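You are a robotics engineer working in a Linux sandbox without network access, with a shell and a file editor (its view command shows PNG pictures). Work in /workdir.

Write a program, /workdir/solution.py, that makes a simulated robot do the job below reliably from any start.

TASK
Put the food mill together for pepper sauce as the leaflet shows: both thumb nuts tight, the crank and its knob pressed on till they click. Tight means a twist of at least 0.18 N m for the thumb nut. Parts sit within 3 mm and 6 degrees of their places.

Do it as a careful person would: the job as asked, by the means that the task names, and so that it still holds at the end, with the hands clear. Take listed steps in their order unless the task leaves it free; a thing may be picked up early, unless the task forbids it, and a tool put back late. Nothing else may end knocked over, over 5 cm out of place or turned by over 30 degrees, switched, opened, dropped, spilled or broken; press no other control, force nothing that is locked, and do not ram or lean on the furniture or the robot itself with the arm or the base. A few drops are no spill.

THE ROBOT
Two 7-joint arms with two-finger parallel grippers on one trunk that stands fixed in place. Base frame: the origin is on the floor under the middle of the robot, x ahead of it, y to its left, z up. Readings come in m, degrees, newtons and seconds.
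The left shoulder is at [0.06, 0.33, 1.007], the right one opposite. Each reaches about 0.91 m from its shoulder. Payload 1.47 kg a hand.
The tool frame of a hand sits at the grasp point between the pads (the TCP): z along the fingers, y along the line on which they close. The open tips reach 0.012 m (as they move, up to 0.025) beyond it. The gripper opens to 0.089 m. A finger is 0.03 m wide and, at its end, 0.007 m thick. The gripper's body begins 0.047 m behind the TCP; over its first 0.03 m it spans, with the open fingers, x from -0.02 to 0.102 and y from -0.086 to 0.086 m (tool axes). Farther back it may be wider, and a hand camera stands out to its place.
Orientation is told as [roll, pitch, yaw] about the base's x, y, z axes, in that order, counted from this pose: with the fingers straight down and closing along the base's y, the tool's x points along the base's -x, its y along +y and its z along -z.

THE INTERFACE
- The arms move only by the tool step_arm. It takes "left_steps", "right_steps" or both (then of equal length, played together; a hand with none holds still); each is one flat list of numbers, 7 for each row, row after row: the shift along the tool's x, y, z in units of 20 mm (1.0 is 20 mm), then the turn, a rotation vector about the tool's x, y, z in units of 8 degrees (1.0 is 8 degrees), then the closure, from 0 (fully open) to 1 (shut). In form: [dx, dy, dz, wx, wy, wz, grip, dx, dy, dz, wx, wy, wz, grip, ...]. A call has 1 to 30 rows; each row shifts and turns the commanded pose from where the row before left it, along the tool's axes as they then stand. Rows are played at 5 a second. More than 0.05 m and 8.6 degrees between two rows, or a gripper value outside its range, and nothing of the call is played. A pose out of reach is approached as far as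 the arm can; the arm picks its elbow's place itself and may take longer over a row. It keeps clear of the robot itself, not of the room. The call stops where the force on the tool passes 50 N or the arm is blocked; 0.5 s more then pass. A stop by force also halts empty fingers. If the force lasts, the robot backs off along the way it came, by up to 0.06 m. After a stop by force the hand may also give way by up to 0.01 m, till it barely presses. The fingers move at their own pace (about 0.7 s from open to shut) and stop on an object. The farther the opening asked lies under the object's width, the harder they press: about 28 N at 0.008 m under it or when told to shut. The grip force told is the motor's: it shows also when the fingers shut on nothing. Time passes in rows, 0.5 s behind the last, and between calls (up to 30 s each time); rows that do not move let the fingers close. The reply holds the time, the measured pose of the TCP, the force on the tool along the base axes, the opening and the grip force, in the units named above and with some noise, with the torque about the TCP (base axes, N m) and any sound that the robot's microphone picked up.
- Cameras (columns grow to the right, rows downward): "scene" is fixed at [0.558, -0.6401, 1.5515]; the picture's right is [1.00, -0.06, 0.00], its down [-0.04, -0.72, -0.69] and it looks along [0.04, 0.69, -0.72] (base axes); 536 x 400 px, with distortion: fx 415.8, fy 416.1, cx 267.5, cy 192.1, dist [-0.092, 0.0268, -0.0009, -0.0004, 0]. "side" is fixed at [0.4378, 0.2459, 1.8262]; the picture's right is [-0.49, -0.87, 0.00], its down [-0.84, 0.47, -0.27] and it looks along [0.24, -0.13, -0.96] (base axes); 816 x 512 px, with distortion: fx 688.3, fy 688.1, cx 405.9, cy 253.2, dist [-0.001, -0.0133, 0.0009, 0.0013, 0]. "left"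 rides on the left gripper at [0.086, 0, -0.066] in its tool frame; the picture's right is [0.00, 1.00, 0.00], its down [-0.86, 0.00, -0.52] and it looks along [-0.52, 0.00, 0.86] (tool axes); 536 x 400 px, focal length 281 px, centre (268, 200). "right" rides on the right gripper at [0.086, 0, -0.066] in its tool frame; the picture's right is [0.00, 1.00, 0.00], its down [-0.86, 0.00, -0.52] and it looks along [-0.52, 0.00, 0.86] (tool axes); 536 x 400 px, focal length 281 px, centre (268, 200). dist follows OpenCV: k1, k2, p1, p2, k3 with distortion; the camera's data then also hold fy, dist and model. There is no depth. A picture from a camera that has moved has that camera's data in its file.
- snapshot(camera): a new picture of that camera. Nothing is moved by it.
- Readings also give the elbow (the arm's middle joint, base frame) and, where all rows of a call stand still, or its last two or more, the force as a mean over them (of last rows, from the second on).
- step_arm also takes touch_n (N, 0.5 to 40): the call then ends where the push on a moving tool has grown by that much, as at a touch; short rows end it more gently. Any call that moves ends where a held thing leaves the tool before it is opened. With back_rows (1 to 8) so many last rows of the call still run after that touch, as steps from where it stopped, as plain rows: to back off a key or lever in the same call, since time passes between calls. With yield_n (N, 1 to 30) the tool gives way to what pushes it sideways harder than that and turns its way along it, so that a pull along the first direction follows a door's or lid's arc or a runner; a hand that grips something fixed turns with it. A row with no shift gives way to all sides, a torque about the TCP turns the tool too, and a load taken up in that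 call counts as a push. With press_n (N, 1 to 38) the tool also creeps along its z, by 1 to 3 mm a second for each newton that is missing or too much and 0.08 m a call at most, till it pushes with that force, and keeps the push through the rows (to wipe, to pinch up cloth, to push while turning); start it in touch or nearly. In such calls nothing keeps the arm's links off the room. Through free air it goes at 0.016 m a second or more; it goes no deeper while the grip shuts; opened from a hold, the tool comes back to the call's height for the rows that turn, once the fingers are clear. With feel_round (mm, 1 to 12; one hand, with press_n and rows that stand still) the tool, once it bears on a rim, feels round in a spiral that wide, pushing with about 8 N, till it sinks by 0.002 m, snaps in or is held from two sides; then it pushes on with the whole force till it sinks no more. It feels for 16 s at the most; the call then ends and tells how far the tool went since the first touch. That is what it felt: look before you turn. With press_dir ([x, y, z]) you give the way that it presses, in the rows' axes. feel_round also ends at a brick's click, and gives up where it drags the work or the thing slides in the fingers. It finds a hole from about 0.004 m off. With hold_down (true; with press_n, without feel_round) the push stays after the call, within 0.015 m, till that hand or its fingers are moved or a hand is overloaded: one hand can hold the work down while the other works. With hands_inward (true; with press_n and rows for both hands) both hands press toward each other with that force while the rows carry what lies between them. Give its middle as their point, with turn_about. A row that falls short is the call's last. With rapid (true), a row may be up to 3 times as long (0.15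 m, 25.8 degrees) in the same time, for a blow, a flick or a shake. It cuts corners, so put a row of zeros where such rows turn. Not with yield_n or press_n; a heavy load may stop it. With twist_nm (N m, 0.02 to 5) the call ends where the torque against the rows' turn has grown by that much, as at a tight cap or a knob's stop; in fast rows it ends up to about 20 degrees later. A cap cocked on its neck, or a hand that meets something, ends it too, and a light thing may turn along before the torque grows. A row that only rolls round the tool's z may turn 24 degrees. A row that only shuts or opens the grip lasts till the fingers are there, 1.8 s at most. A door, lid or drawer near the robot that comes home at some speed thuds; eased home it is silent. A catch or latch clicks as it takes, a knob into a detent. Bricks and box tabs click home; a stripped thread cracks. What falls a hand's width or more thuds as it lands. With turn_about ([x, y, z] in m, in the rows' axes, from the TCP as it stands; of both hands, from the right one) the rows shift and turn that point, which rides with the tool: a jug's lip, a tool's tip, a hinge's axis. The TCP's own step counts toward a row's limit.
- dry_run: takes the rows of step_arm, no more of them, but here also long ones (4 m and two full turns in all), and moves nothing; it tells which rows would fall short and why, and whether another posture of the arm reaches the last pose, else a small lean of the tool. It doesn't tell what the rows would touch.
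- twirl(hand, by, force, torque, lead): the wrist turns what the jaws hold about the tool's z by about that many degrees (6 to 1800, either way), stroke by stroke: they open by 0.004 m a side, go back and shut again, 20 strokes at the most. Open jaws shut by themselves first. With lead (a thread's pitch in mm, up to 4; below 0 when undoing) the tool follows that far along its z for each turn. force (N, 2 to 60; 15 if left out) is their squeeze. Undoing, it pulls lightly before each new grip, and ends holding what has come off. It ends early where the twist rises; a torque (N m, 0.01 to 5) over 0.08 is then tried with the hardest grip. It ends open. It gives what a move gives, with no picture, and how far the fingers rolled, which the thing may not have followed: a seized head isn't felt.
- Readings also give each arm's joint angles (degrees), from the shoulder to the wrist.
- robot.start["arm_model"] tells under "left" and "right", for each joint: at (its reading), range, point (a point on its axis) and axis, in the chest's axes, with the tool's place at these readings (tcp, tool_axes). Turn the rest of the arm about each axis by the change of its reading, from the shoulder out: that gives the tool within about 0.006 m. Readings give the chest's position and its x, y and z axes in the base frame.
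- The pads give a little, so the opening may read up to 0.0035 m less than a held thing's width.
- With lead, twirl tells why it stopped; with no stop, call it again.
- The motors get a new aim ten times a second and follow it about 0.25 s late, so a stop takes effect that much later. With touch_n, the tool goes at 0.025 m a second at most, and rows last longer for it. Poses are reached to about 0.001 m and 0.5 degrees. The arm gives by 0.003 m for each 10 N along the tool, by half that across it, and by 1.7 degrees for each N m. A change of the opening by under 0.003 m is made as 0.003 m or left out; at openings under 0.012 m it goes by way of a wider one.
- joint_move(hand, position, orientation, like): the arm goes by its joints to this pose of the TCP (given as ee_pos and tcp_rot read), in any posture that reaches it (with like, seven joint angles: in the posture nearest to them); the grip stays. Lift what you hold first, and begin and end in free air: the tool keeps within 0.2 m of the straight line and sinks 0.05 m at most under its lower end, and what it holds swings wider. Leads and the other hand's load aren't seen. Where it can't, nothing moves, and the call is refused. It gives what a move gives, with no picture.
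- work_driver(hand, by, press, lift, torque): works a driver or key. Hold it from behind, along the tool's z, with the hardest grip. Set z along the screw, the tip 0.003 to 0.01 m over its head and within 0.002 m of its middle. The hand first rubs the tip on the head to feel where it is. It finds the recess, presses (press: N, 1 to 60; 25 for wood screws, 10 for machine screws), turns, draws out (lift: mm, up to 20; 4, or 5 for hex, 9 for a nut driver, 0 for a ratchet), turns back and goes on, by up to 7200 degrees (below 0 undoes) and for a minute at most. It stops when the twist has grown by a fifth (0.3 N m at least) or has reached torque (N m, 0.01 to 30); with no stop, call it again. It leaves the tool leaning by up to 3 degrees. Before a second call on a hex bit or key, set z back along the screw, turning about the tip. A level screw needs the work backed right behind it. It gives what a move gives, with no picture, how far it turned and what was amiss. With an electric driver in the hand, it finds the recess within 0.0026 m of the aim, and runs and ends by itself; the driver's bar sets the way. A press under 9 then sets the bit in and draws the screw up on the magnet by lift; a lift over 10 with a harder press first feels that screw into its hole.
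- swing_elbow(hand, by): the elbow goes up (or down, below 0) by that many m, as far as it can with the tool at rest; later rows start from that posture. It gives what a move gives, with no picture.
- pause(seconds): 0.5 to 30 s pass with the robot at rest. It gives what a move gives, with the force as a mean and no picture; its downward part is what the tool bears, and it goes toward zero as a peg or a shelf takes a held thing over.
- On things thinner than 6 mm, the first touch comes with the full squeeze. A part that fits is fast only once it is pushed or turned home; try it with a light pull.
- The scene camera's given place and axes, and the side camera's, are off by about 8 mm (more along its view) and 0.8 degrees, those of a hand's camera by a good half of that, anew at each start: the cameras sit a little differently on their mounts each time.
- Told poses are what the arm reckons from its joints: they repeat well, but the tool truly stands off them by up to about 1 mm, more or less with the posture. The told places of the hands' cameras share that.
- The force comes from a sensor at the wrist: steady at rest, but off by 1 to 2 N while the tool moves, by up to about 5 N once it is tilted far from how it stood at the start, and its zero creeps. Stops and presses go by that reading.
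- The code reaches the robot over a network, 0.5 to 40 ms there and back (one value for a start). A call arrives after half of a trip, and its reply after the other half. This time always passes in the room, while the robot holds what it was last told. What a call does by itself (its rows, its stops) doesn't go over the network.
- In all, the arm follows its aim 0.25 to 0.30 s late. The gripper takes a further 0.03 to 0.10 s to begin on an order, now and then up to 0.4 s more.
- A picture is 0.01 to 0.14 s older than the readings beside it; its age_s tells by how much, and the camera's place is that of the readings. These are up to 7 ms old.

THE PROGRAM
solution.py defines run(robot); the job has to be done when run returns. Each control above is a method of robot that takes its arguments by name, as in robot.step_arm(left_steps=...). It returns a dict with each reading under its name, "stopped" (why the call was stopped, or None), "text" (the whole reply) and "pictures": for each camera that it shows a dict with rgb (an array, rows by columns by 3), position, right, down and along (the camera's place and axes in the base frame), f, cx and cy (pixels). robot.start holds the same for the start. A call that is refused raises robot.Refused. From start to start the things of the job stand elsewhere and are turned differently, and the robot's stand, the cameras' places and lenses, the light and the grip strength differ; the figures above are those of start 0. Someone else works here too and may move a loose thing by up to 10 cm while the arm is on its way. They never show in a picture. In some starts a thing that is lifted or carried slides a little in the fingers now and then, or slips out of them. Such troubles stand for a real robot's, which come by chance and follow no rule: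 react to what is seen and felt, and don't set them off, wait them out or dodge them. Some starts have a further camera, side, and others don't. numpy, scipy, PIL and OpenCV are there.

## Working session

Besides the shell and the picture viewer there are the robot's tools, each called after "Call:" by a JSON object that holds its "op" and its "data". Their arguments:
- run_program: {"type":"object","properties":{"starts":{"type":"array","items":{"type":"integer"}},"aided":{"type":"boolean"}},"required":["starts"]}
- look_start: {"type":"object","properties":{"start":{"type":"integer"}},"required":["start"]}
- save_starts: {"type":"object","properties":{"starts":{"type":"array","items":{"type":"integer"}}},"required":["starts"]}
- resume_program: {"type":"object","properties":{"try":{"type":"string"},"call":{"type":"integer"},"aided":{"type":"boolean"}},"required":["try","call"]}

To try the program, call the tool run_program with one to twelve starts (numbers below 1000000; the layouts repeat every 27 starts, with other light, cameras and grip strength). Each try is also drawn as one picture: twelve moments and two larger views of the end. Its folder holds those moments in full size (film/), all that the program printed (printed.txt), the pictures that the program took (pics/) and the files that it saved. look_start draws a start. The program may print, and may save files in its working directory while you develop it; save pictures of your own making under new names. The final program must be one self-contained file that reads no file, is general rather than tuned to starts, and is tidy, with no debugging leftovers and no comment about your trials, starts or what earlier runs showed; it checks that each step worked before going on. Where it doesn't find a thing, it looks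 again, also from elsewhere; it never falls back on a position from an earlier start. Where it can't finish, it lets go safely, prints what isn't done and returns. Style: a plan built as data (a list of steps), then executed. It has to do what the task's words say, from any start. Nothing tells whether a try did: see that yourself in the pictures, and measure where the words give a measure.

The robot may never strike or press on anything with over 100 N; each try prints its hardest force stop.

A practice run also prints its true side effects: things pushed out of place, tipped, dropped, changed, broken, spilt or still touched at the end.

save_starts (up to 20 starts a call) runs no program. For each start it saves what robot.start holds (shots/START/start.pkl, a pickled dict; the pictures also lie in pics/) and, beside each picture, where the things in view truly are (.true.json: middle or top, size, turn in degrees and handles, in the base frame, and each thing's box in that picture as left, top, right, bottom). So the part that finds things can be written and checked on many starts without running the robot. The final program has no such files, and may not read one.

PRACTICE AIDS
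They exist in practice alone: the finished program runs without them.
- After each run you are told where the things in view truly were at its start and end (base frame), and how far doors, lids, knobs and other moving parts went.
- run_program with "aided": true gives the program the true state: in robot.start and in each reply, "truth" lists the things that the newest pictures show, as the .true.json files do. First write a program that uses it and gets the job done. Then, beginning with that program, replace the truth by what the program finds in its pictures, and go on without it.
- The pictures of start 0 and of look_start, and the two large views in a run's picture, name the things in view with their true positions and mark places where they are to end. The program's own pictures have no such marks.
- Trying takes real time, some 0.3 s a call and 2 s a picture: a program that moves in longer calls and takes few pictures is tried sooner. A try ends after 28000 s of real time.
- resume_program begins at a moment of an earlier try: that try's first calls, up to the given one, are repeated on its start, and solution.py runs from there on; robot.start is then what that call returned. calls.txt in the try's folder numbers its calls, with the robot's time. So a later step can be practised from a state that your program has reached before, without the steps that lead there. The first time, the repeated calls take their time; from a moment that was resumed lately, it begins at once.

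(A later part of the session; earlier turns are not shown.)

```bash
cd /workdir; md5sum solution.py; wc solution.py; ls; ls runs | tail -15
```

```text
1f3b2f64058b2a177421baac14d786e3  solution.py
 1586  9451 77776 solution.py
dev
pics
runs
shots
solution.py
src
start0
summ.py
028_start63
028_start64
028_start65
029_start100
029_start101
029_start102
029_start103
029_start104
029_start105
029_start106
029_start107
029_start108
029_start109
029_start110
029_start111
```

```bash
cd /workdir; ls runs/029_start105 runs/029_start105/film; cat runs/029_start105/printed.txt; grep -c . runs/029_start105/calls.txt; grep -n -i "twist" runs/029_start105/calls.txt | cut -c1-260 | tail -20
```

```text
runs/029_start105:
calls.txt
film
film.png
pics
printed.txt
solution.py

runs/029_start105/film:
00_0s.png
01_64s.png
02_89s.png
03_128s.png
04_183s.png
05_260s.png
06_330s.png
07_463s.png
08_638s.png
09_855s.png
10_962s.png
11_1095s.png
done: find the parts
done: put the sieve disc into the bowl
done: put the paddle on the disc's pin
done: put the sleeve on the shaft
done: put the cross bar on
done: start the left thumb nut
done: tighten the left thumb nut
done: start the right thumb nut
done: tighten the right thumb nut
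  trouble: the crank slipped out of the fingers
  trouble: the crank isn't where it was
  trouble: the crank needs another grip
  trouble: the crank needs another grip
  trouble: the crank needs another grip
  trouble: the crank needs another grip
  trouble: the crank isn't where it was
done: put the crank on the shaft
done: press the crank till it clicks
done: put the knob on the crank
done: press the knob till it clicks
done: see that the crank lies along the bar
done: take the hands clear
The food mill is put together.
539
```

```bash
cd /workdir; cat src/f_job.py
```

```text
# ---------------------------------------------------------------- the job

@dataclass(frozen=True)
class Seat:
    """Where a part comes to rest when it is put on. Lengths in mm."""
    base: str
    at: tuple               # in the base's frame
    depth: float            # from where it can first touch anything down to its rest
    studs: float = 0.0      # height over its rest at which it has to find the studs
    twist: float = 0.0      # turn that starts it on a thread
    travel: float = 0.0     # by which it then sinks as it is screwed or pressed home


KINDS = {"bowl": BOWL, "cross bar": BAR, "paddle": PADDLE, "sieve disc": DISC, "left nut": NUT,
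         "right nut": NUT, "knob": KNOB, "sleeve": SLEEVE, "crank": CRANK}
SEATS = {
    "sieve disc": Seat("bowl", (0, 0, 59.5), depth=95),
    "paddle": Seat("sieve disc", (0, 0, 2.6), depth=22),
    "sleeve": Seat("paddle", (0, 0, 45.2), depth=74),
    "cross bar": Seat("bowl", (0, 0, EAR_Z), depth=50, studs=19.5),
    "left nut": Seat("bowl", (-STUD_X, 0, 146.8), depth=4, twist=45, travel=6),
    "right nut": Seat("bowl", (STUD_X, 0, 146.8), depth=4, twist=45, travel=6),
    "crank": Seat("cross bar", (0, 0, 34.4), depth=16, travel=1.5),
    "knob": Seat("crank", (CRANK_PIN_X, 0, 6.3), depth=17, travel=1.5),
}
# From where each hand looks over the table: x, y, azimuth, tilt.
OVER_THE_MILL = (0.66, 0.11, -20, 30)
VIEWPOINTS = {"right": [(0.72, -0.18, 0, 30), (0.59, -0.20, 0, 24)],
              "left": [(0.72, 0.32, 0, 30), (0.59, 0.33, 0, 24), OVER_THE_MILL]}
THREAD_PITCH = 1 * MM
TIGHT_TWIST = 0.21                      # N m
LAST_STROKES = 55                       # short, so that a tight nut can't roll out of the fingers
PUSH_FORCES = (10, 17, 24, 31, 38)      # N
ATTEMPTS = 12


class Job:
    def __init__(self, robot):
        self.arms = {side: Arm(robot, side) for side in VIEWPOINTS}
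        self.scene = Scene(KINDS)
        self.mill_place = None

    def planner(self, part):
        return Planner(self.scene, list(self.arms.values()), part)

    # ---- getting about

    def aloft(self, arm, tool):
        """The pose, raised as far as needed for the hand and its load to pass over everything."""
        lowest = apply(tool, arm.bulk())[:, 2].min()
        return raised(tool, max(self.scene.top(but=arm.load) + HEADROOM - lowest, 0))

    def fly(self, arm, goal, opening=None):
        """Go up, across and down to goal: empty over everything, with a load no higher than it takes."""
        stations = route(arm.pose, goal, arm.pace)
        tools = [shift(station[:3]) @ attitude(*station[3:]) for station in stations]
        if arm.load:
            relief, bulk = Relief(self.scene.known(but=arm.load), arm.pace), arm.bulk()
            heights = [tool[2, 3] + HEADROOM - relief.clearance(apply(tool, bulk)) for tool in tools]
        else:
            heights = [self.aloft(arm, tool)[2, 3] for tool in tools]
        heights = maximum_filter1d(heights, 3)
        heights[[0, -1]] = np.maximum(heights[[0, -1]], stations[[0, -1], 2])
        stations[:, 2] = np.minimum(np.maximum.accumulate(heights), np.maximum.accumulate(heights[::-1])[::-1])
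        arm.move(*(arm.within_reach(station[:3], *station[3:]) for station in stations))
        if opening is not None:
            arm.set_opening(opening)
        if apart(arm.aim, goal) > MM or angle_between(arm.aim, goal) > 0.5:
            arm.move(goal)

    def park(self, but=None):
        for arm in self.arms.values():
            if arm is not but and apart(arm.pose, arm.home) > 0.02:
                self.fly(arm, arm.home)

    def travel(self, arm, goal, opening=None):
        self.park(but=arm)
        if arm.wound_up and not arm.load:
            self.park()
            arm.unfold()
        self.fly(arm, goal, opening)

    # ---- looking

    def look_from(self, side, x, y, azimuth, tilt):
        arm = self.arms[side]
        goal = self.aloft(arm, arm.within_reach([x, y, TABLE + 0.275], azimuth, tilt))
        self.travel(arm, goal, None if arm.load else FULL_OPENING)
        return arm.look()

    def lookouts(self, near, inwards):
        """Pictures from the viewpoints, nearest to a point first, moved inward (1), outward (-1) or not (0)."""
        busy = [side for side, arm in self.arms.items() if arm.load]
        places = [(side, *place) for side in busy or VIEWPOINTS for place in VIEWPOINTS[side]]
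        places.sort(key=lambda place: np.hypot(place[1] + 0.04 - near[0], place[2] - near[1]))
        for inward, (side, x, y, azimuth, tilt) in itertools.product(inwards, places):
            aside = -inward * np.sign(y)
            yield self.look_from(side, x, y + 0.17 * aside, azimuth + 20 * aside, tilt)

    def look_at_mill(self, arm):
        """Take a picture and bring the mill and the hand's load up to date."""
        scene, view = self.scene, arm.look()
        if arm.load:
            scene.track_held(arm, view)
        if not scene.track_mill(view):
            found = any(scene.spot_mill(view) for view in self.lookouts(scene.bowl.pose[:3, 3], (1, 0, -1)))
            raise Trouble("the bowl isn't where it was" if found else "the bowl is nowhere to be seen")
        return view

    def check_fitted(self, arm, part):
        if not self.scene.track_fitted(part, self.look_at_mill(arm)):
            part.lose()
            raise Trouble(f"the {part.name} doesn't show on its seat")

    def seat_pose(self, part, turned_as):
        """The part's pose on its seat: of those that look alike, the one that is turned most like a given one."""
        seat, repeat = SEATS[part.name], part.kind.repeat
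        place = apply(self.scene.parts[seat.base].pose, np.array(seat.at) * MM) - UP * part.sunk
        turn, ahead = heading(turned_as[:3, 0]), heading(self.scene.bowl.pose[:3, 0])
        return shift(place) @ yaw(turn + wrap(ahead - turn, repeat) if repeat else turn)

    def found_at_seat(self, part):
        """Look closely at a missing part's seat. Tells whether the part is on it or lies askew near it."""
        pose = self.seat_pose(part, self.scene.bowl.pose)
        access = self.planner(part).carry(pose, pose)
        if not access:
            return False
        self.travel(access.arm, raised(pose @ access.grip, 0.06), FULL_OPENING)
        return self.scene.spot_at_seat(part, self.look_at_mill(access.arm), pose)

    def found_on_table(self, part, inward):
        return self.scene.spot(part, list(self.lookouts(part.last_seen, [inward])))

    def find(self, part):
        searches = [partial(self.found_on_table, inward=inward) for inward in (0, 1, -1)]
        if part.strayed:
            over_the_bowl = norm(self.scene.bowl.pose[:2, 3] - part.last_seen) < 0.08
            searches.insert(0 if over_the_bowl else 1, self.found_at_seat)
        if not any(found(part) for found in searches):
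            raise DeadEnd(f"the {part.name} is nowhere to be seen")

    # ---- handling

    def reach_round(self, arm, part, tool):
        """Lower the open fingers to either side of a part."""
        arm.move(clear_of(part, tool, 0.015), within=0.001)
        if arm.feel(tool, force=6):
            raise Trouble(f"the fingers met something on their way round the {part.name}")

    def close_on(self, arm, part):
        arm.set_opening(0)
        self.check_hold(arm, part)

    def check_hold(self, arm, part):
        if abs(arm.opening - part.kind.width) > 0.003:
            part.strayed = True
            arm.set_opening(part.kind.width + SPARE)
            raise Trouble(f"the fingers have no hold on the {part.name}")

    def let_go(self, arm, part):
        arm.load = None
        arm.set_opening(part.kind.width + SPARE)
        arm.move(clear_of(part, arm.pose, 0.02))

    def take(self, part, carry):
        arm, planned = carry.arm, part.pose
        self.travel(arm, clear_of(part, planned @ carry.grip, 0.03), part.kind.width + SPARE)
        view = arm.look()
        if not self.scene.track_loose(part, view):
            part.lose()
            raise Trouble(f"the {part.name} isn't where it was")
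        self.scene.review(view)
        if (apart(planned, part.pose) > 0.025 or angle_between(planned, part.pose) > 25
                or self.planner(part).grip_cost(arm, part.pose, carry.grip) == np.inf):
            raise Trouble(f"the {part.name} needs another grip")
        self.reach_round(arm, part, part.pose @ carry.grip)
        self.close_on(arm, part)
        arm.load, arm.load_in_tool, part.sunk = part, inv(carry.grip), 0.0

    def set_down(self, carry):
        arm, part, tool = carry.arm, carry.arm.load, carry.goal @ carry.grip
        self.travel(arm, raised(tool, HEADROOM))
        arm.feel(raised(tool, -0.008), force=4)
        self.let_go(arm, part)
        part.pose = settled(part.kind, carry.goal)
        if not self.scene.track_loose(part, arm.look()):
            part.lose()

    def line_up(self, arm):
        """Bring the hand's load straight over its seat. Gives the tool's pose with the load seated."""
        part, seat = arm.load, SEATS[arm.load.name]
        for _ in range(4):
            view = self.look_at_mill(arm)
            if seat.base == "crank":
                self.scene.track_fitted(self.scene.parts[seat.base], view)
            tool = self.seat_pose(part, part.pose) @ inv(arm.load_in_tool)
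            if Relief(self.scene.known(but=part), 0.002).clearance(apply(tool, hand_skin(part.kind.width))) < -MM:
                raise Trouble(f"the {part.name} can't be put on as it lies in the fingers")
            hover = raised(tool, (seat.depth + 6) * MM)
            if apart(arm.pose, hover) < 0.002 and angle_between(arm.pose, hover) < 2:
                break
            arm.move(hover, within=0.001)
        return tool

    def lower_onto_seat(self, arm):
        part, seat = arm.load, SEATS[arm.load.name]
        leeway = np.clip(seat.depth / 3, 3, 5.5) * MM
        for _ in range(3):
            tool, hover = self.line_up(arm), arm.pose
            way = [raised(tool, (seat.depth + 2) * MM)]
            if seat.studs:
                axis, sway = self.seat_pose(part, part.pose)[:3, 3], (0, 0.7, 1.4, 0.7, 0, -0.7, -1.4, -0.7, 0, 0.7, 0)
                way += [raised(about(axis, yaw(a)) @ tool, (seat.studs - 0.6 * i) * MM) for i, a in enumerate(sway)]
            arm.feel(*way, raised(tool, -0.005), force=8 if seat.studs else 4)
            part.clicked = arm.heard_click
            if seat.twist:
                self.turn(arm, part, seat.twist, TIGHT_TWIST, drift=-0.0015 * UP)
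            self.look_at_mill(arm)
            seen_there = apart(part.pose, self.seat_pose(part, part.pose)) < leeway + 0.002 and lean(part.pose) < 6
            if part.clicked or seen_there and arm.pose[2, 3] < tool[2, 3] + leeway:
                return
            if seat.twist:
                self.turn(arm, part, -seat.twist)
            arm.move(hover)
        raise Trouble(f"the {part.name} doesn't go down onto its seat")

    def slide_mill(self, carry):
        arm, bowl = carry.arm, self.scene.bowl
        self.travel(arm, clear_of(bowl, bowl.pose @ carry.grip, 0.03), BOWL.width + SPARE)
        self.look_at_mill(arm)
        self.reach_round(arm, bowl, bowl.pose @ carry.grip)
        self.close_on(arm, bowl)
        arm.feel(raised(arm.pose, 0.0015), raised(carry.goal @ carry.grip, 0.0015), force=25)
        reached = arm.pose @ inv(carry.grip)
        self.scene.move_mill(on_table(BOWL, shift(reached[:3, 3]) @ yaw(heading(reached[:3, 0]))))
        self.let_go(arm, bowl)
        self.look_at_mill(arm)

    def restore_mill(self):
        """Slide the mill back to its place if it has left it."""
        bowl = self.scene.bowl
        if apart(bowl.pose, self.mill_place) > 0.025 or angle_between(bowl.pose, self.mill_place) > 15:
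            for carry in self.planner(bowl).slides([self.mill_place]):
                self.slide_mill(carry)

    def next_move(self, part):
        """How to carry a loose part to its seat; failing that, how to stand it up or to lay it elsewhere."""
        planner, goal, twist = self.planner(part), self.seat_pose(part, part.pose), SEATS[part.name].twist
        if lean(part.pose) > 30:
            return planner.righting()
        return planner.carry(part.pose, goal, twist) or planner.relay(goal, twist)

    def room_for(self, part):
        """How to slide the mill away from a part, by no more than it takes for a hand to get at that part."""
        scene, start = self.scene, self.scene.bowl.pose
        moves = sorted(lattice((-0.12, 0, 0.03), (-0.24, 0.24, 0.03), (0, 0, 1)), key=norm)
        goals, least = (shift(move) @ start for move in moves), apart(start, part.pose) + 0.02
        for carry in self.planner(scene.bowl).slides(goal for goal in goals if apart(goal, part.pose) > least):
            scene.move_mill(carry.goal)
            helps = self.next_move(part)
            scene.move_mill(start)
            if helps:
                return carry
        part.lose()
        raise Trouble(f"no hand gets at the {part.name} where it lies")

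    def fetch(self, part):
        """Find a part and pick it up; before that, make room, stand it up or lay it elsewhere if need be.

        Gives the way to carry it to its seat, or None if it is there already.
        """
        for _ in range(8):
            if part.pose is None:
                self.find(part)
            if part.fitted:
                return None
            carry = self.next_move(part)
            if not carry:
                self.slide_mill(self.room_for(part))
                continue
            self.take(part, carry)
            if not carry.detour:
                return carry
            self.set_down(carry)
        raise Trouble(f"the {part.name} doesn't stand ready")

    def turn(self, arm, nut, angle, twist=None, drift=np.zeros(3)):
        """Turn the hand clockwise round a nut, following its thread. Tells whether the twist grew by that much."""
        upright = lean(arm.aim) > 178
        centre, axis, step = (arm.aim[:3, 3], arm.aim[:3, 2], 23) if upright else (nut.pose[:3, 3], -UP, 8.4)
        way = [shift((axis * THREAD_PITCH * angle / 360 + drift) * u) @ about(centre, spin(axis * angle * u)) @ arm.aim
               for u in np.linspace(0, 1, int(abs(angle) / step) + 2)[1:]]
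        return arm.follow(way, **({"twist_nm": twist} if twist else {}))

    def recover(self):
        """Put down what a hand holds, and take the hands up from the work."""
        for arm in self.arms.values():
            if arm.load:
                part, hold = arm.load, inv(arm.load_in_tool)
                carry = next(self.planner(part).set_downs(arm, hold, settled(part.kind, part.pose)), None)
                if not carry:
                    raise DeadEnd(f"there is no room to put the {part.name} down")
                self.set_down(carry)
            elif arm.closure == 1 and arm.opening > 0.003:
                arm.set_opening(arm.opening + SPARE)
            self.fly(arm, self.aloft(arm, arm.pose))

    # ---- the steps

    def survey(self):
        for arm in self.arms.values():
            if arm.mount is None:
                arm.unfold()
        views = [self.look_from(side, *place) for side, places in VIEWPOINTS.items() for place in places]
        for part in self.scene.parts.values():
            if part.pose is None and not self.scene.spot(part, views):
                self.find(part)
        left, right, shoulder = self.scene.parts["left nut"], self.scene.parts["right nut"], self.arms["left"].shoulder
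        left.pose, right.pose = sorted((left.pose, right.pose), key=lambda pose: norm(pose[:3, 3] - shoulder))
        self.mill_place = self.scene.bowl.pose

    def put(self, name):
        part, seat = self.scene.parts[name], SEATS[name]
        carry = self.fetch(part)
        if carry:
            arm = carry.arm
            self.travel(arm, raised(carry.goal @ carry.grip, seat.depth * MM + HEADROOM))
            self.lower_onto_seat(arm)
            part.pose, part.fitted = self.seat_pose(part, part.pose), True
            self.let_go(arm, part)
            self.check_fitted(arm, part)
        self.restore_mill()

    def tighten(self, name):
        """Run a nut down, stroke by stroke, until it has twice resisted the twist that counts as tight."""
        self.put(name)
        nut, travel = self.scene.parts[name], SEATS[name].travel * MM
        arm, tilt, azimuth, stroke = self.planner(nut).strokes()
        hold, opening = grip(NUT, azimuth, tilt), NUT.width + SPARE
        self.travel(arm, raised(shift(nut.pose[:3, 3]) @ hold, 0.03), opening)
        self.check_fitted(arm, nut)
        self.reach_round(arm, nut, shift(nut.pose[:3, 3]) @ hold)
        first, refusals = nut.pose, 0
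        for _ in range(int(9 * 360 / stroke) + 4):
            self.check_fitted(arm, nut)
            tool = shift(nut.pose[:3, 3]) @ hold
            if apart(arm.pose, tool) > 0.009:
                raise Trouble(f"the {name} has moved from between the fingers")
            if apart(arm.pose, tool) > 0.001 or angle_between(arm.pose, tool) > 1:
                arm.move(tool)
            idle_twist = arm.twist
            self.close_on(arm, nut)
            if refusals == 2:
                break
            # The light bowl follows the fingers, so each stroke also leads it back to its place.
            drift = np.clip((first - nut.pose)[:3, 3] * [0.5, 0.5, 0], -0.0015, 0.0015)
            angle = LAST_STROKES if refusals or nut.sunk == travel else stroke
            resisted = self.turn(arm, nut, angle, max(TIGHT_TWIST - (arm.twist - idle_twist), 0.05), drift)
            self.check_hold(arm, nut)
            turned = wrap(azimuth - heading(arm.pose[:3, 0]) - 120) + 120
            nut.sink(min(nut.sunk + THREAD_PITCH * turned / 360, travel))
            refusals = resisted * (refusals + 1 if turned < 0.85 * LAST_STROKES else 1)
            arm.set_opening(opening)
            self.turn(arm, nut, -turned)
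        else:
            raise Trouble(f"the {name} doesn't get tight")
        bowl_before = self.scene.bowl.pose
        for _ in range(2):      # on until the pads slip or the bowl turns along
            if angle_between(bowl_before, self.scene.bowl.pose) < 2:
                self.turn(arm, nut, 25)
                self.look_at_mill(arm)
        self.let_go(arm, nut)
        if nut.sunk < travel - 0.002:
            raise Trouble(f"the {name} is stuck above the bar")

    def press(self, name):
        """Push on a part with the shut fingers, harder and harder, until it clicks."""
        self.put(name)
        part = self.scene.parts[name]
        if not part.clicked:
            arm, hold = self.planner(part).push()
            self.travel(arm, raised(shift(part.pose[:3, 3]) @ hold, 0.02), part.kind.width + SPARE)
            self.check_fitted(arm, part)
            tool = shift(part.pose[:3, 3]) @ hold
            arm.set_opening(0)
            if not arm.feel(raised(tool, 0.008), raised(tool, -0.008), force=3):
                raise Trouble(f"the fingers missed the {name}")
            for force in PUSH_FORCES:
                if arm.heard_click:
                    break
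                sideways = ((tool - arm.pose)[:3, 3] + 0.3 * MM * arm.force) * [1, 1, 0]
                arm.aim = arm.pose
                arm.follow([shift(np.clip(sideways, -0.002, 0.002)) @ arm.pose] * 5,
                           press_n=force, press_dir=(-arm.pose[2, :3]).tolist(), hold_down=True)
            part.clicked = arm.heard_click
            arm.move(raised(tool, 0.02))
        if not part.clicked:
            raise Trouble(f"the {name} didn't click")
        part.sink(SEATS[name].travel * MM)

    def straighten(self):
        """Turn the crank by its knob until it lies along the bar."""
        self.press("knob")
        crank, knob = self.scene.parts["crank"], self.scene.parts["knob"]
        access = self.planner(knob).carry(knob.pose, knob.pose)
        if not access:
            raise DeadEnd("no hand gets at the knob")
        arm = access.arm
        self.travel(arm, clear_of(knob, knob.pose @ access.grip, 0.03), KNOB.width + SPARE)
        for _ in range(4):
            self.check_fitted(arm, knob)
            hub = self.seat_pose(crank, crank.pose)
            askew = wrap(heading((knob.pose - hub)[:3, 3]) - heading(hub[:3, 0]))
            if abs(askew) < 2:
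                return
            tool, motion = knob.pose @ access.grip, about(hub[:3, 3], yaw(-askew))
            self.reach_round(arm, knob, tool)
            self.close_on(arm, knob)
            arm.move(motion @ tool)
            crank.pose, knob.pose = hub, motion @ knob.pose
            self.let_go(arm, knob)
        raise Trouble("the crank doesn't stay along the bar")


@dataclass(frozen=True)
class Step:
    text: str
    action: object
    arguments: tuple = ()


PLAN = [
    Step("find the parts", Job.survey),
    Step("put the sieve disc into the bowl", Job.put, ("sieve disc",)),
    Step("put the paddle on the disc's pin", Job.put, ("paddle",)),
    Step("put the sleeve on the shaft", Job.put, ("sleeve",)),
    Step("put the cross bar on", Job.put, ("cross bar",)),
    Step("start the left thumb nut", Job.put, ("left nut",)),
    Step("tighten the left thumb nut", Job.tighten, ("left nut",)),
    Step("start the right thumb nut", Job.put, ("right nut",)),
    Step("tighten the right thumb nut", Job.tighten, ("right nut",)),
    Step("put the crank on the shaft", Job.put, ("crank",)),
    Step("press the crank till it clicks", Job.press, ("crank",)),
    Step("put the knob on the crank", Job.put, ("knob",)),
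    Step("press the knob till it clicks", Job.press, ("knob",)),
    Step("see that the crank lies along the bar", Job.straighten),
    Step("take the hands clear", Job.park),
]


def carry_out(robot, job, step):
    """Attempt a step until it works, and print what gets in its way. Tells whether it worked."""
    for attempt in range(ATTEMPTS):
        try:
            if attempt:
                job.recover()
            step.action(job, *step.arguments)
        except (Trouble, robot.Refused) as trouble:
            print(f"  trouble: {trouble}")
            if isinstance(trouble, DeadEnd):
                break
        else:
            print(f"done: {step.text}")
            return True
    return False


def run(robot):
    job = Job(robot)
    for number, step in enumerate(PLAN):
        if not carry_out(robot, job, step):
            for way_out in (Step("let go", Job.recover), PLAN[-1]):
                carry_out(robot, job, way_out)
            print("not done:", "; ".join(rest.text for rest in PLAN[number:-1]))
            return
    print("The food mill is put together.")
```

View /workdir/runs/029_start105/film.png

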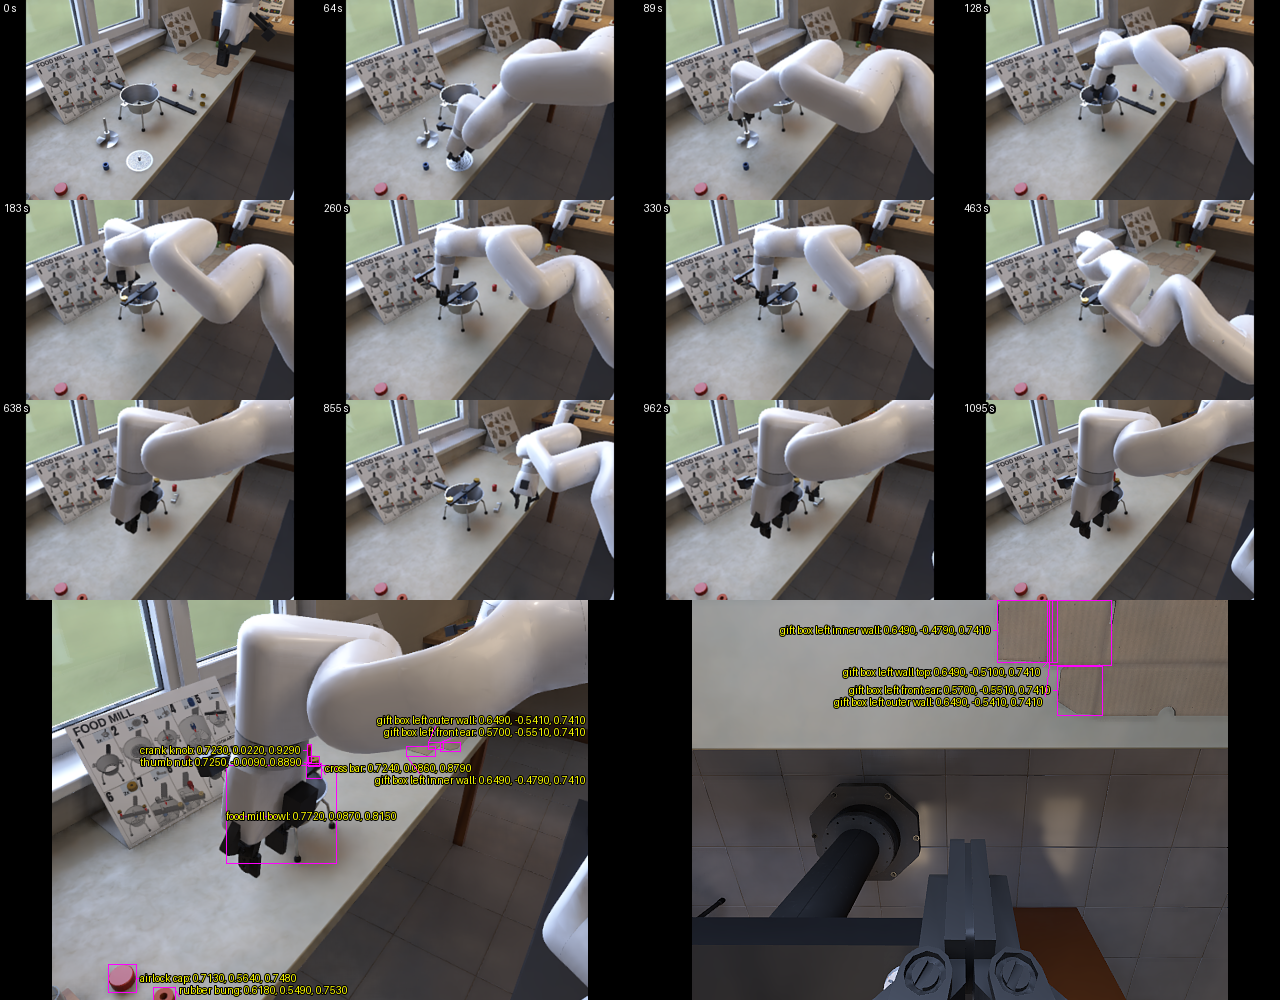

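```bash
cd /workdir; sed -n 1,3p runs/029_start105/calls.txt | cut -c1-300; sed -n 330,539p runs/029_start105/calls.txt | cut -c1-110 | awk 'NR%1==0' | head -220; ls runs/029_start105/pics | wc -l
```

```text
1 3.3 s joint_move
2 6.5 s joint_move
3 9.6 s step_arm
330 584.6 s snapshot
331 585.9 s step_arm
332 587.0 s step_arm
333 590.8 s step_arm
334 591.8 s step_arm
335 595.3 s step_arm
336 595.4 s snapshot
337 596.6 s step_arm
338 597.8 s step_arm
339 600.4 s step_arm
340 601.4 s step_arm
341 603.7 s step_arm
342 603.7 s snapshot
343 605.1 s step_arm
344 606.1 s step_arm
345 607.4 s step_arm
346 608.3 s step_arm
347 609.5 s step_arm
348 609.5 s snapshot
349 610.9 s step_arm
350 611.8 s step_arm
351 613.8 s step_arm
352 613.8 s snapshot
353 615.4 s step_arm
354 615.4 s snapshot
355 617.5 s step_arm
356 618.6 s step_arm
357 620.9 s step_arm
358 622.2 s step_arm
359 624.0 s step_arm
360 624.0 s snapshot
361 625.5 s step_arm
362 627.6 s step_arm
363 628.6 s step_arm
364 631.2 s step_arm
365 632.3 s step_arm
366 633.9 s step_arm
367 637.9 s step_arm
368 640.4 s step_arm
369 641.3 s step_arm
370 641.4 s snapshot
371 643.1 s step_arm
372 643.2 s snapshot
373 646.1 s step_arm
374 647.1 s step_arm
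375 650.2 s step_arm
376 651.6 s step_arm
377 652.5 s step_arm
378 652.5 s snapshot
379 655.1 s step_arm
380 655.1 s snapshot
381 656.9 s step_arm
382 656.9 s snapshot
383 678.4 s step_arm
384 682.5 s step_arm
385 683.7 s step_arm
386 685.4 s step_arm
387 685.5 s snapshot
388 697.1 s step_arm
389 698.3 s step_arm
390 700.3 s step_arm
391 701.4 s step_arm
392 701.5 s snapshot
393 703.4 s step_arm
394 703.5 s snapshot
395 706.4 s step_arm
396 709.4 s step_arm
397 710.3 s step_arm
398 710.4 s snapshot
399 712.9 s step_arm
400 712.9 s snapshot
401 714.8 s step_arm
402 714.9 s snapshot
403 735.9 s step_arm
404 740.0 s step_arm
405 741.1 s step_arm
406 742.7 s step_arm
407 742.7 s snapshot
408 751.9 s step_arm
409 753.1 s step_arm
410 756.4 s step_arm
411 757.3 s step_arm
412 761.9 s step_arm
413 763.0 s step_arm
414 764.8 s step_arm
415 764.8 s snapshot
416 796.0 s step_arm
417 797.9 s step_arm
418 801.8 s step_arm
419 805.9 s step_arm
420 807.7 s step_arm
421 807.7 s snapshot
422 812.8 s step_arm
423 813.9 s step_arm
424 817.5 s step_arm
425 818.5 s step_arm
426 823.2 s step_arm
427 825.0 s step_arm
428 825.0 s snapshot
429 855.2 s step_arm
430 857.2 s step_arm
431 862.0 s step_arm
432 862.9 s step_arm
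433 864.7 s step_arm
434 864.7 s snapshot
435 868.0 s step_arm
436 869.9 s step_arm
437 873.1 s step_arm
438 874.2 s step_arm
439 874.3 s snapshot
440 876.0 s step_arm
441 876.1 s snapshot
442 878.4 s step_arm
443 878.5 s snapshot
444 881.4 s step_arm
445 884.0 s step_arm
446 885.1 s step_arm
447 886.1 s step_arm
448 886.1 s snapshot
449 887.9 s step_arm
450 887.9 s snapshot
451 909.2 s step_arm
452 913.7 s step_arm
453 914.9 s step_arm
454 916.7 s step_arm
455 916.7 s snapshot
456 924.1 s step_arm
457 926.6 s step_arm
458 927.8 s step_arm
459 930.0 s step_arm
460 930.9 s step_arm
461 932.7 s step_arm
462 933.7 s step_arm
463 934.8 s step_arm
464 934.9 s snapshot
465 947.0 s step_arm
466 951.0 s step_arm
467 952.2 s step_arm
468 953.9 s step_arm
469 953.9 s snapshot
470 962.2 s step_arm
471 964.5 s step_arm
472 965.5 s step_arm
473 970.3 s step_arm
474 971.2 s step_arm
475 973.1 s step_arm
476 974.0 s step_arm
477 975.2 s step_arm
478 975.2 s snapshot
479 988.6 s step_arm
480 993.6 s step_arm
481 995.1 s step_arm
482 995.1 s snapshot
483 1002.6 s step_arm
484 1004.8 s step_arm
485 1005.9 s step_arm
486 1011.5 s step_arm
487 1011.5 s snapshot
488 1013.0 s step_arm
489 1013.0 s snapshot
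490 1015.9 s step_arm
491 1015.9 s snapshot
492 1018.1 s step_arm
493 1019.2 s step_arm
494 1019.3 s snapshot
495 1023.1 s step_arm
496 1026.5 s joint_move
497 1030.8 s step_arm
498 1031.8 s step_arm
499 1032.7 s step_arm
500 1032.8 s snapshot
501 1034.3 s step_arm
502 1036.5 s step_arm
503 1038.1 s step_arm
504 1039.7 s step_arm
505 1041.2 s step_arm
506 1042.2 s step_arm
507 1043.1 s step_arm
508 1044.1 s step_arm
509 1047.0 s step_arm
510 1048.1 s step_arm
511 1049.7 s step_arm
512 1049.7 s snapshot
513 1050.9 s step_arm
514 1053.6 s step_arm
515 1054.6 s step_arm
516 1059.6 s step_arm
517 1059.6 s snapshot
518 1061.1 s step_arm
519 1061.1 s snapshot
520 1064.0 s step_arm
521 1064.1 s snapshot
522 1065.4 s step_arm
523 1066.6 s step_arm
524 1066.6 s snapshot
525 1068.4 s step_arm
526 1068.4 s snapshot
527 1069.9 s step_arm
528 1072.2 s step_arm
529 1073.8 s step_arm
530 1075.3 s step_arm
531 1076.3 s step_arm
532 1077.2 s step_arm
533 1083.9 s step_arm
534 1087.6 s step_arm
535 1088.6 s step_arm
536 1089.5 s step_arm
537 1089.5 s snapshot
538 1093.6 s step_arm
539 1094.5 s step_arm
246
```

```bash
cd /workdir; ls runs/029_start105/pics | grep png | tail -50 | tr '\n' ' '; echo; cat dev/ev.py; cat dev/dbg.py; cat dev/build.sh; cat dev/mont.py
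```

```text
340_left.png 346_left.png 353_left.png 359_left.png 366_left.png 372_left.png 378_left.png 384_left.png 391_left.png 395_left.png 397_left.png 403_left.png 414_right.png 416_right.png 422_left.png 424_left.png 426_left.png 432_right.png 437_right.png 439_right.png 443_left.png 445_left.png 448_left.png 453_right.png 462_left.png 469_right.png 476_left.png 483_left.png 488_left.png 490_left.png 492_left.png 497_right.png 499_right.png 505_left.png 514_left.png 519_right.png 529_right.png 533_left.png 538_left.png 541_left.png 543_left.png 546_left.png 552_right.png 564_right.png 569_right.png 571_right.png 573_right.png 577_right.png 579_right.png 590_left.png 
"""summary of aided debug runs: python3 dev/ev.py 016"""
import sys,glob,pickle,re,numpy as np
for f in sorted(glob.glob(f'/workdir/runs/{sys.argv[1]}*')):
    L=open(f+'/dbg.txt').read().split('\n'); out=[]
    q={}
    for l in L:
        m=re.search(r'v\d+ (track\w+|spot) (.*) q([-\d.]+)/',l)
        if m and float(m[3])>=.4: q.setdefault(m[1],[]).append((float(m[3]),m[2]))
    print(f.split('/')[-1],L[-2][:40],'|',' '.join(f"{k[-4:]}:{min(v)[0]}({min(v)[1][-5:]})" for k,v in q.items()))
    try: a,e=pickle.load(open(f+'/end.pkl','rb'))
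    except Exception: continue
    log=pickle.load(open(f+'/log.pkl','rb'))
    # nut turn relative to the bowl between first sitting on the stud and the end
    for nm in('left nut','right nut'):
        first=last=None
        for v in log:
            p=v['parts'][nm][0]; T=v['truth'] or []
            b=[t for t in T if t['name']=='food mill bowl']; n=[t for t in T if t['name']=='thumb nut' and p is not None and np.linalg.norm(p[:3,3]+[0,0,.008]-t['centre'])<.006]
            if b and n and .88<n[0]['centre'][2]<.8965:
                last=n[0]['yaw']-b[0]['yaw']
                if first is None: first=last
        if first is not None: out.append(f"{nm[0]}:{(first-last+45+180)%360-180:.0f}")
    print('    past seat',*out)


# ======== debugging wrapper (not part of the final program)
import pickle as _pk, time as _tm, traceback as _tb
_N={'food mill bowl':BOWL,'sieve disc':DISC,'mill paddle':PADDLE,'spacer sleeve':SLEEVE,'cross bar':BAR,'thumb nut':NUT,'mill crank':CRANK,'crank knob':KNOB}
_S=dict(t=0,truth=[],log=[],f=None,job=None,n=0,tr=[])
def _d(*a): _S['f'].write(f"{_S['t']:.0f} "+' '.join(str(x) for x in a)+'\n'); _S['f'].flush()
def _v(x,k=1): return '['+' '.join(f'{y:.{k}f}' for y in x)+']'
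def _err(part,pose):
    if pose is None: return ''
    c=part.kind.shape.corners; mid=(c.min(0)+c.max(0))/2
    if part.kind is PADDLE: mid[:2]=0
    p=apply(pose,mid); ts=[t for t in _S['truth'] or [] if _N.get(t['name']) is part.kind]
    if not ts: return f'at{_v(pose[:3,3]*1000,0)} yaw{heading(pose[:3,0]):.0f} lean{lean(pose):.1f}'
    t=min(ts,key=lambda t:norm(p-t['centre']))
    return f"e{_v((p-t['centre'])*1000)}"+(f" a{wrap(heading(pose[:3,0])-t['yaw'],part.kind.repeat):.1f}" if part.kind.repeat else '')+(f" lean{lean(pose):.1f}/{t['tilt']}" if lean(pose)>.8 or t['tilt'] else '')
class _R:
    def __init__(s,r): s.r=r; s.start=r.start; s.Refused=r.Refused
    def __getattr__(s,k):
        def call(**kw):
            r=getattr(s.r,k)(**kw); _S['n']+=1; _S['t']=r.get('time_s',_S['t'])
            if k=='snapshot':
                _S['truth']=r.get('truth'); j=_S['job']; a=j.arms.get(kw['camera']); pic=dict(r['pictures'][kw['camera']])
                _S['log'].append(dict(tag=f"{_S['t']:.0f}s c{_S['n']}",cam=kw['camera'],pic=pic,truth=r.get('truth'),opening=a and a.opening,mount=a and a.mount,pose=a and a.pose,load=a and a.load and (a.load.name,a.load_in_tool),parts={n:(None if p.pose is None else p.pose.copy(),p.fitted) for n,p in j.scene.parts.items()}))
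            else:
                side='left' if 'left_steps' in kw or kw.get('hand')=='left' else 'right'
                open('joints.txt','a').write(f"c{_S['n']} {k[:5]} {side[0]} {_v(np.array(r[side+'_ee_pos'])*1000,0)} {_v(r[side+'_tcp_rot'],0)} {_v(r[side+'_joint angles'],0)}\n")
                ex=[l for l in r['text'].split('\n') if not l.startswith(('left_','right_','chest','time_s')) and 'joints allow' not in l]
                ex=[l.split('; the commanded')[0].replace('the force on the tool changed by as much as was asked','touch').replace('the torque grew by the amount asked','twist')[:200] for l in ex]
                if ex or 'press_n' in kw or 'twist_nm' in kw or 'touch_n' in kw: _d(f"  c{_S['n']}",side[0],{q:v for q,v in kw.items() if q in('press_n','twist_nm','touch_n')},_v(np.array(r[side+'_ee_pos'])*1000),'F',_v(r[side+'_wrist_force']),'Mz',r[side+'_moment'][2],'w',r[side+'_width'],r[side+'_grip_force'],*ex)
            return r
        return call
def _rec(name):
    f=getattr(Scene,name)
    def g(self,part,*a,**k): m=f(self,part,*a,**k); _S['m']=(part,m); return m
    setattr(Scene,name,g)
_rec('_near'); _rec('_anywhere')
_acc0=Scene._accept
def _acc(part,m,least): _S['m']=(part,m); return _acc0(part,m,least)
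Scene._accept=staticmethod(_acc)
def _wrap(name):
    f=getattr(Scene,name)
    def g(self,*a,**k):
        t=_tm.process_time(); _S['m']=(self.bowl,Match(None,-1,-1))
        try: return f(self,*a,**k)
        finally: part,m=_S['m']; _d(f"  v{len(_S['log'])-1}",name,part.name,f'q{m.quality:.2f}/{m.shown:.2f}',_err(part,m.pose),f'{_tm.process_time()-t:.1f}s')
    setattr(Scene,name,g)
for _n in dir(Scene):
    if _n.startswith(('track','spot')): _wrap(_n)
_init0=Job.__init__
def _init(self,robot): _init0(self,robot); _S['job']=self
Job.__init__=_init
_take0=Job.take
def _take(self,part,c): _d('take',part.name,c.arm.side,f'tilt{tilt_of(part.pose@c.grip):.0f}>{tilt_of(c.goal@c.grip):.0f} az{heading((part.pose@c.grip)[:3,0]):.0f}>{heading((c.goal@c.grip)[:3,0]):.0f} from{_v(part.pose[:3,3]*1000,0)} to{_v(c.goal[:3,3]*1000,0)} lean{lean(part.pose):.0f}>{lean(c.goal):.0f} cost{c.cost:.1f}'); return _take0(self,part,c)
Job.take=_take
_print=print
def print(*a):
    _d(f"c{_S['n']}",*a)
    if not a[0].startswith('done'): _S['tr'].append(f"{_S['t']:.0f} "+' '.join(a).strip()[:110])
    j=_S['job']; _S.setdefault('states',{})[_S['n']]=({n:{k:(v.copy() if isinstance(v,np.ndarray) else v) for k,v in vars(p).items() if k!='kind'} for n,p in j.scene.parts.items()},{s:(a.mount,a.closure,a.load and a.load.name,a.load_in_tool) for s,a in j.arms.items()})
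_run0=run
def run(robot):
    _S.update(f=open('dbg.txt','w'),log=[],n=_S.get('n0',0),tr=[]); t=_tm.process_time()
    try:
        _run0(_R(robot))
        if robot.start.get('truth'): _pk.dump((robot.start['truth'],robot.snapshot(camera='scene').get('truth')),open('end.pkl','wb'))
    except Exception: _d(_tb.format_exc()); raise
    finally: _pk.dump(_S['log'],open('log.pkl','wb')); _pk.dump(_S.get('states'),open('states.pkl','wb')); _print('\n'.join(_S['tr'][-12:]),f'cpu {_tm.process_time()-t:.0f}s')
def _resume(folder,call,step):
    parts,arms=_pk.load(open(f'/workdir/runs/{folder}/states.pkl','rb'))[call]; del PLAN[:step]; _S['n0']=call
    def init(self,robot):
        _init(self,robot)
        for n,v in parts.items(): vars(self.scene.parts[n]).update(v)
        for s,(m,c,l,h) in arms.items(): a=self.arms[s]; a.mount,a.closure,a.load,a.load_in_tool=m,c,l and self.scene.parts[l],h
    Job.__init__=init
#!/bin/bash
cd /workdir; python3 - <<'P'
import glob
open('dev/sol.py','w').write('\n\n'.join(open(f).read().rstrip('\n')+'\n' for f in sorted(glob.glob('src/*.py'))))
P
cat dev/sol.py "$@" > solution.py
import cv2,sys,numpy as np,os
# usage: mont.py out cols scale [crop x0,y0,x1,y1] files...
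out=sys.argv[1]; cols=int(sys.argv[2]); sc=float(sys.argv[3]); fs=sys.argv[4:]
crop=None
if ',' in fs[0]: crop=[int(v) for v in fs[0].split(',')]; fs=fs[1:]
ims=[]
for f in fs:
    im=cv2.imread(f)
    if crop: im=im[crop[1]:crop[3],crop[0]:crop[2]]
    im=cv2.resize(im,None,fx=sc,fy=sc,interpolation=cv2.INTER_CUBIC if sc>1 else cv2.INTER_AREA)
    if ims and im.shape!=ims[0].shape: im=cv2.resize(im,ims[0].shape[1::-1])
    cv2.putText(im,os.path.basename(f)[:-4],(3,14),0,.45,(0,255,255),1); ims.append(im)
while len(ims)%cols: ims.append(ims[0]*0)
cv2.imwrite(out,np.vstack([np.hstack(ims[i:i+cols]) for i in range(0,len(ims),cols)]))
```

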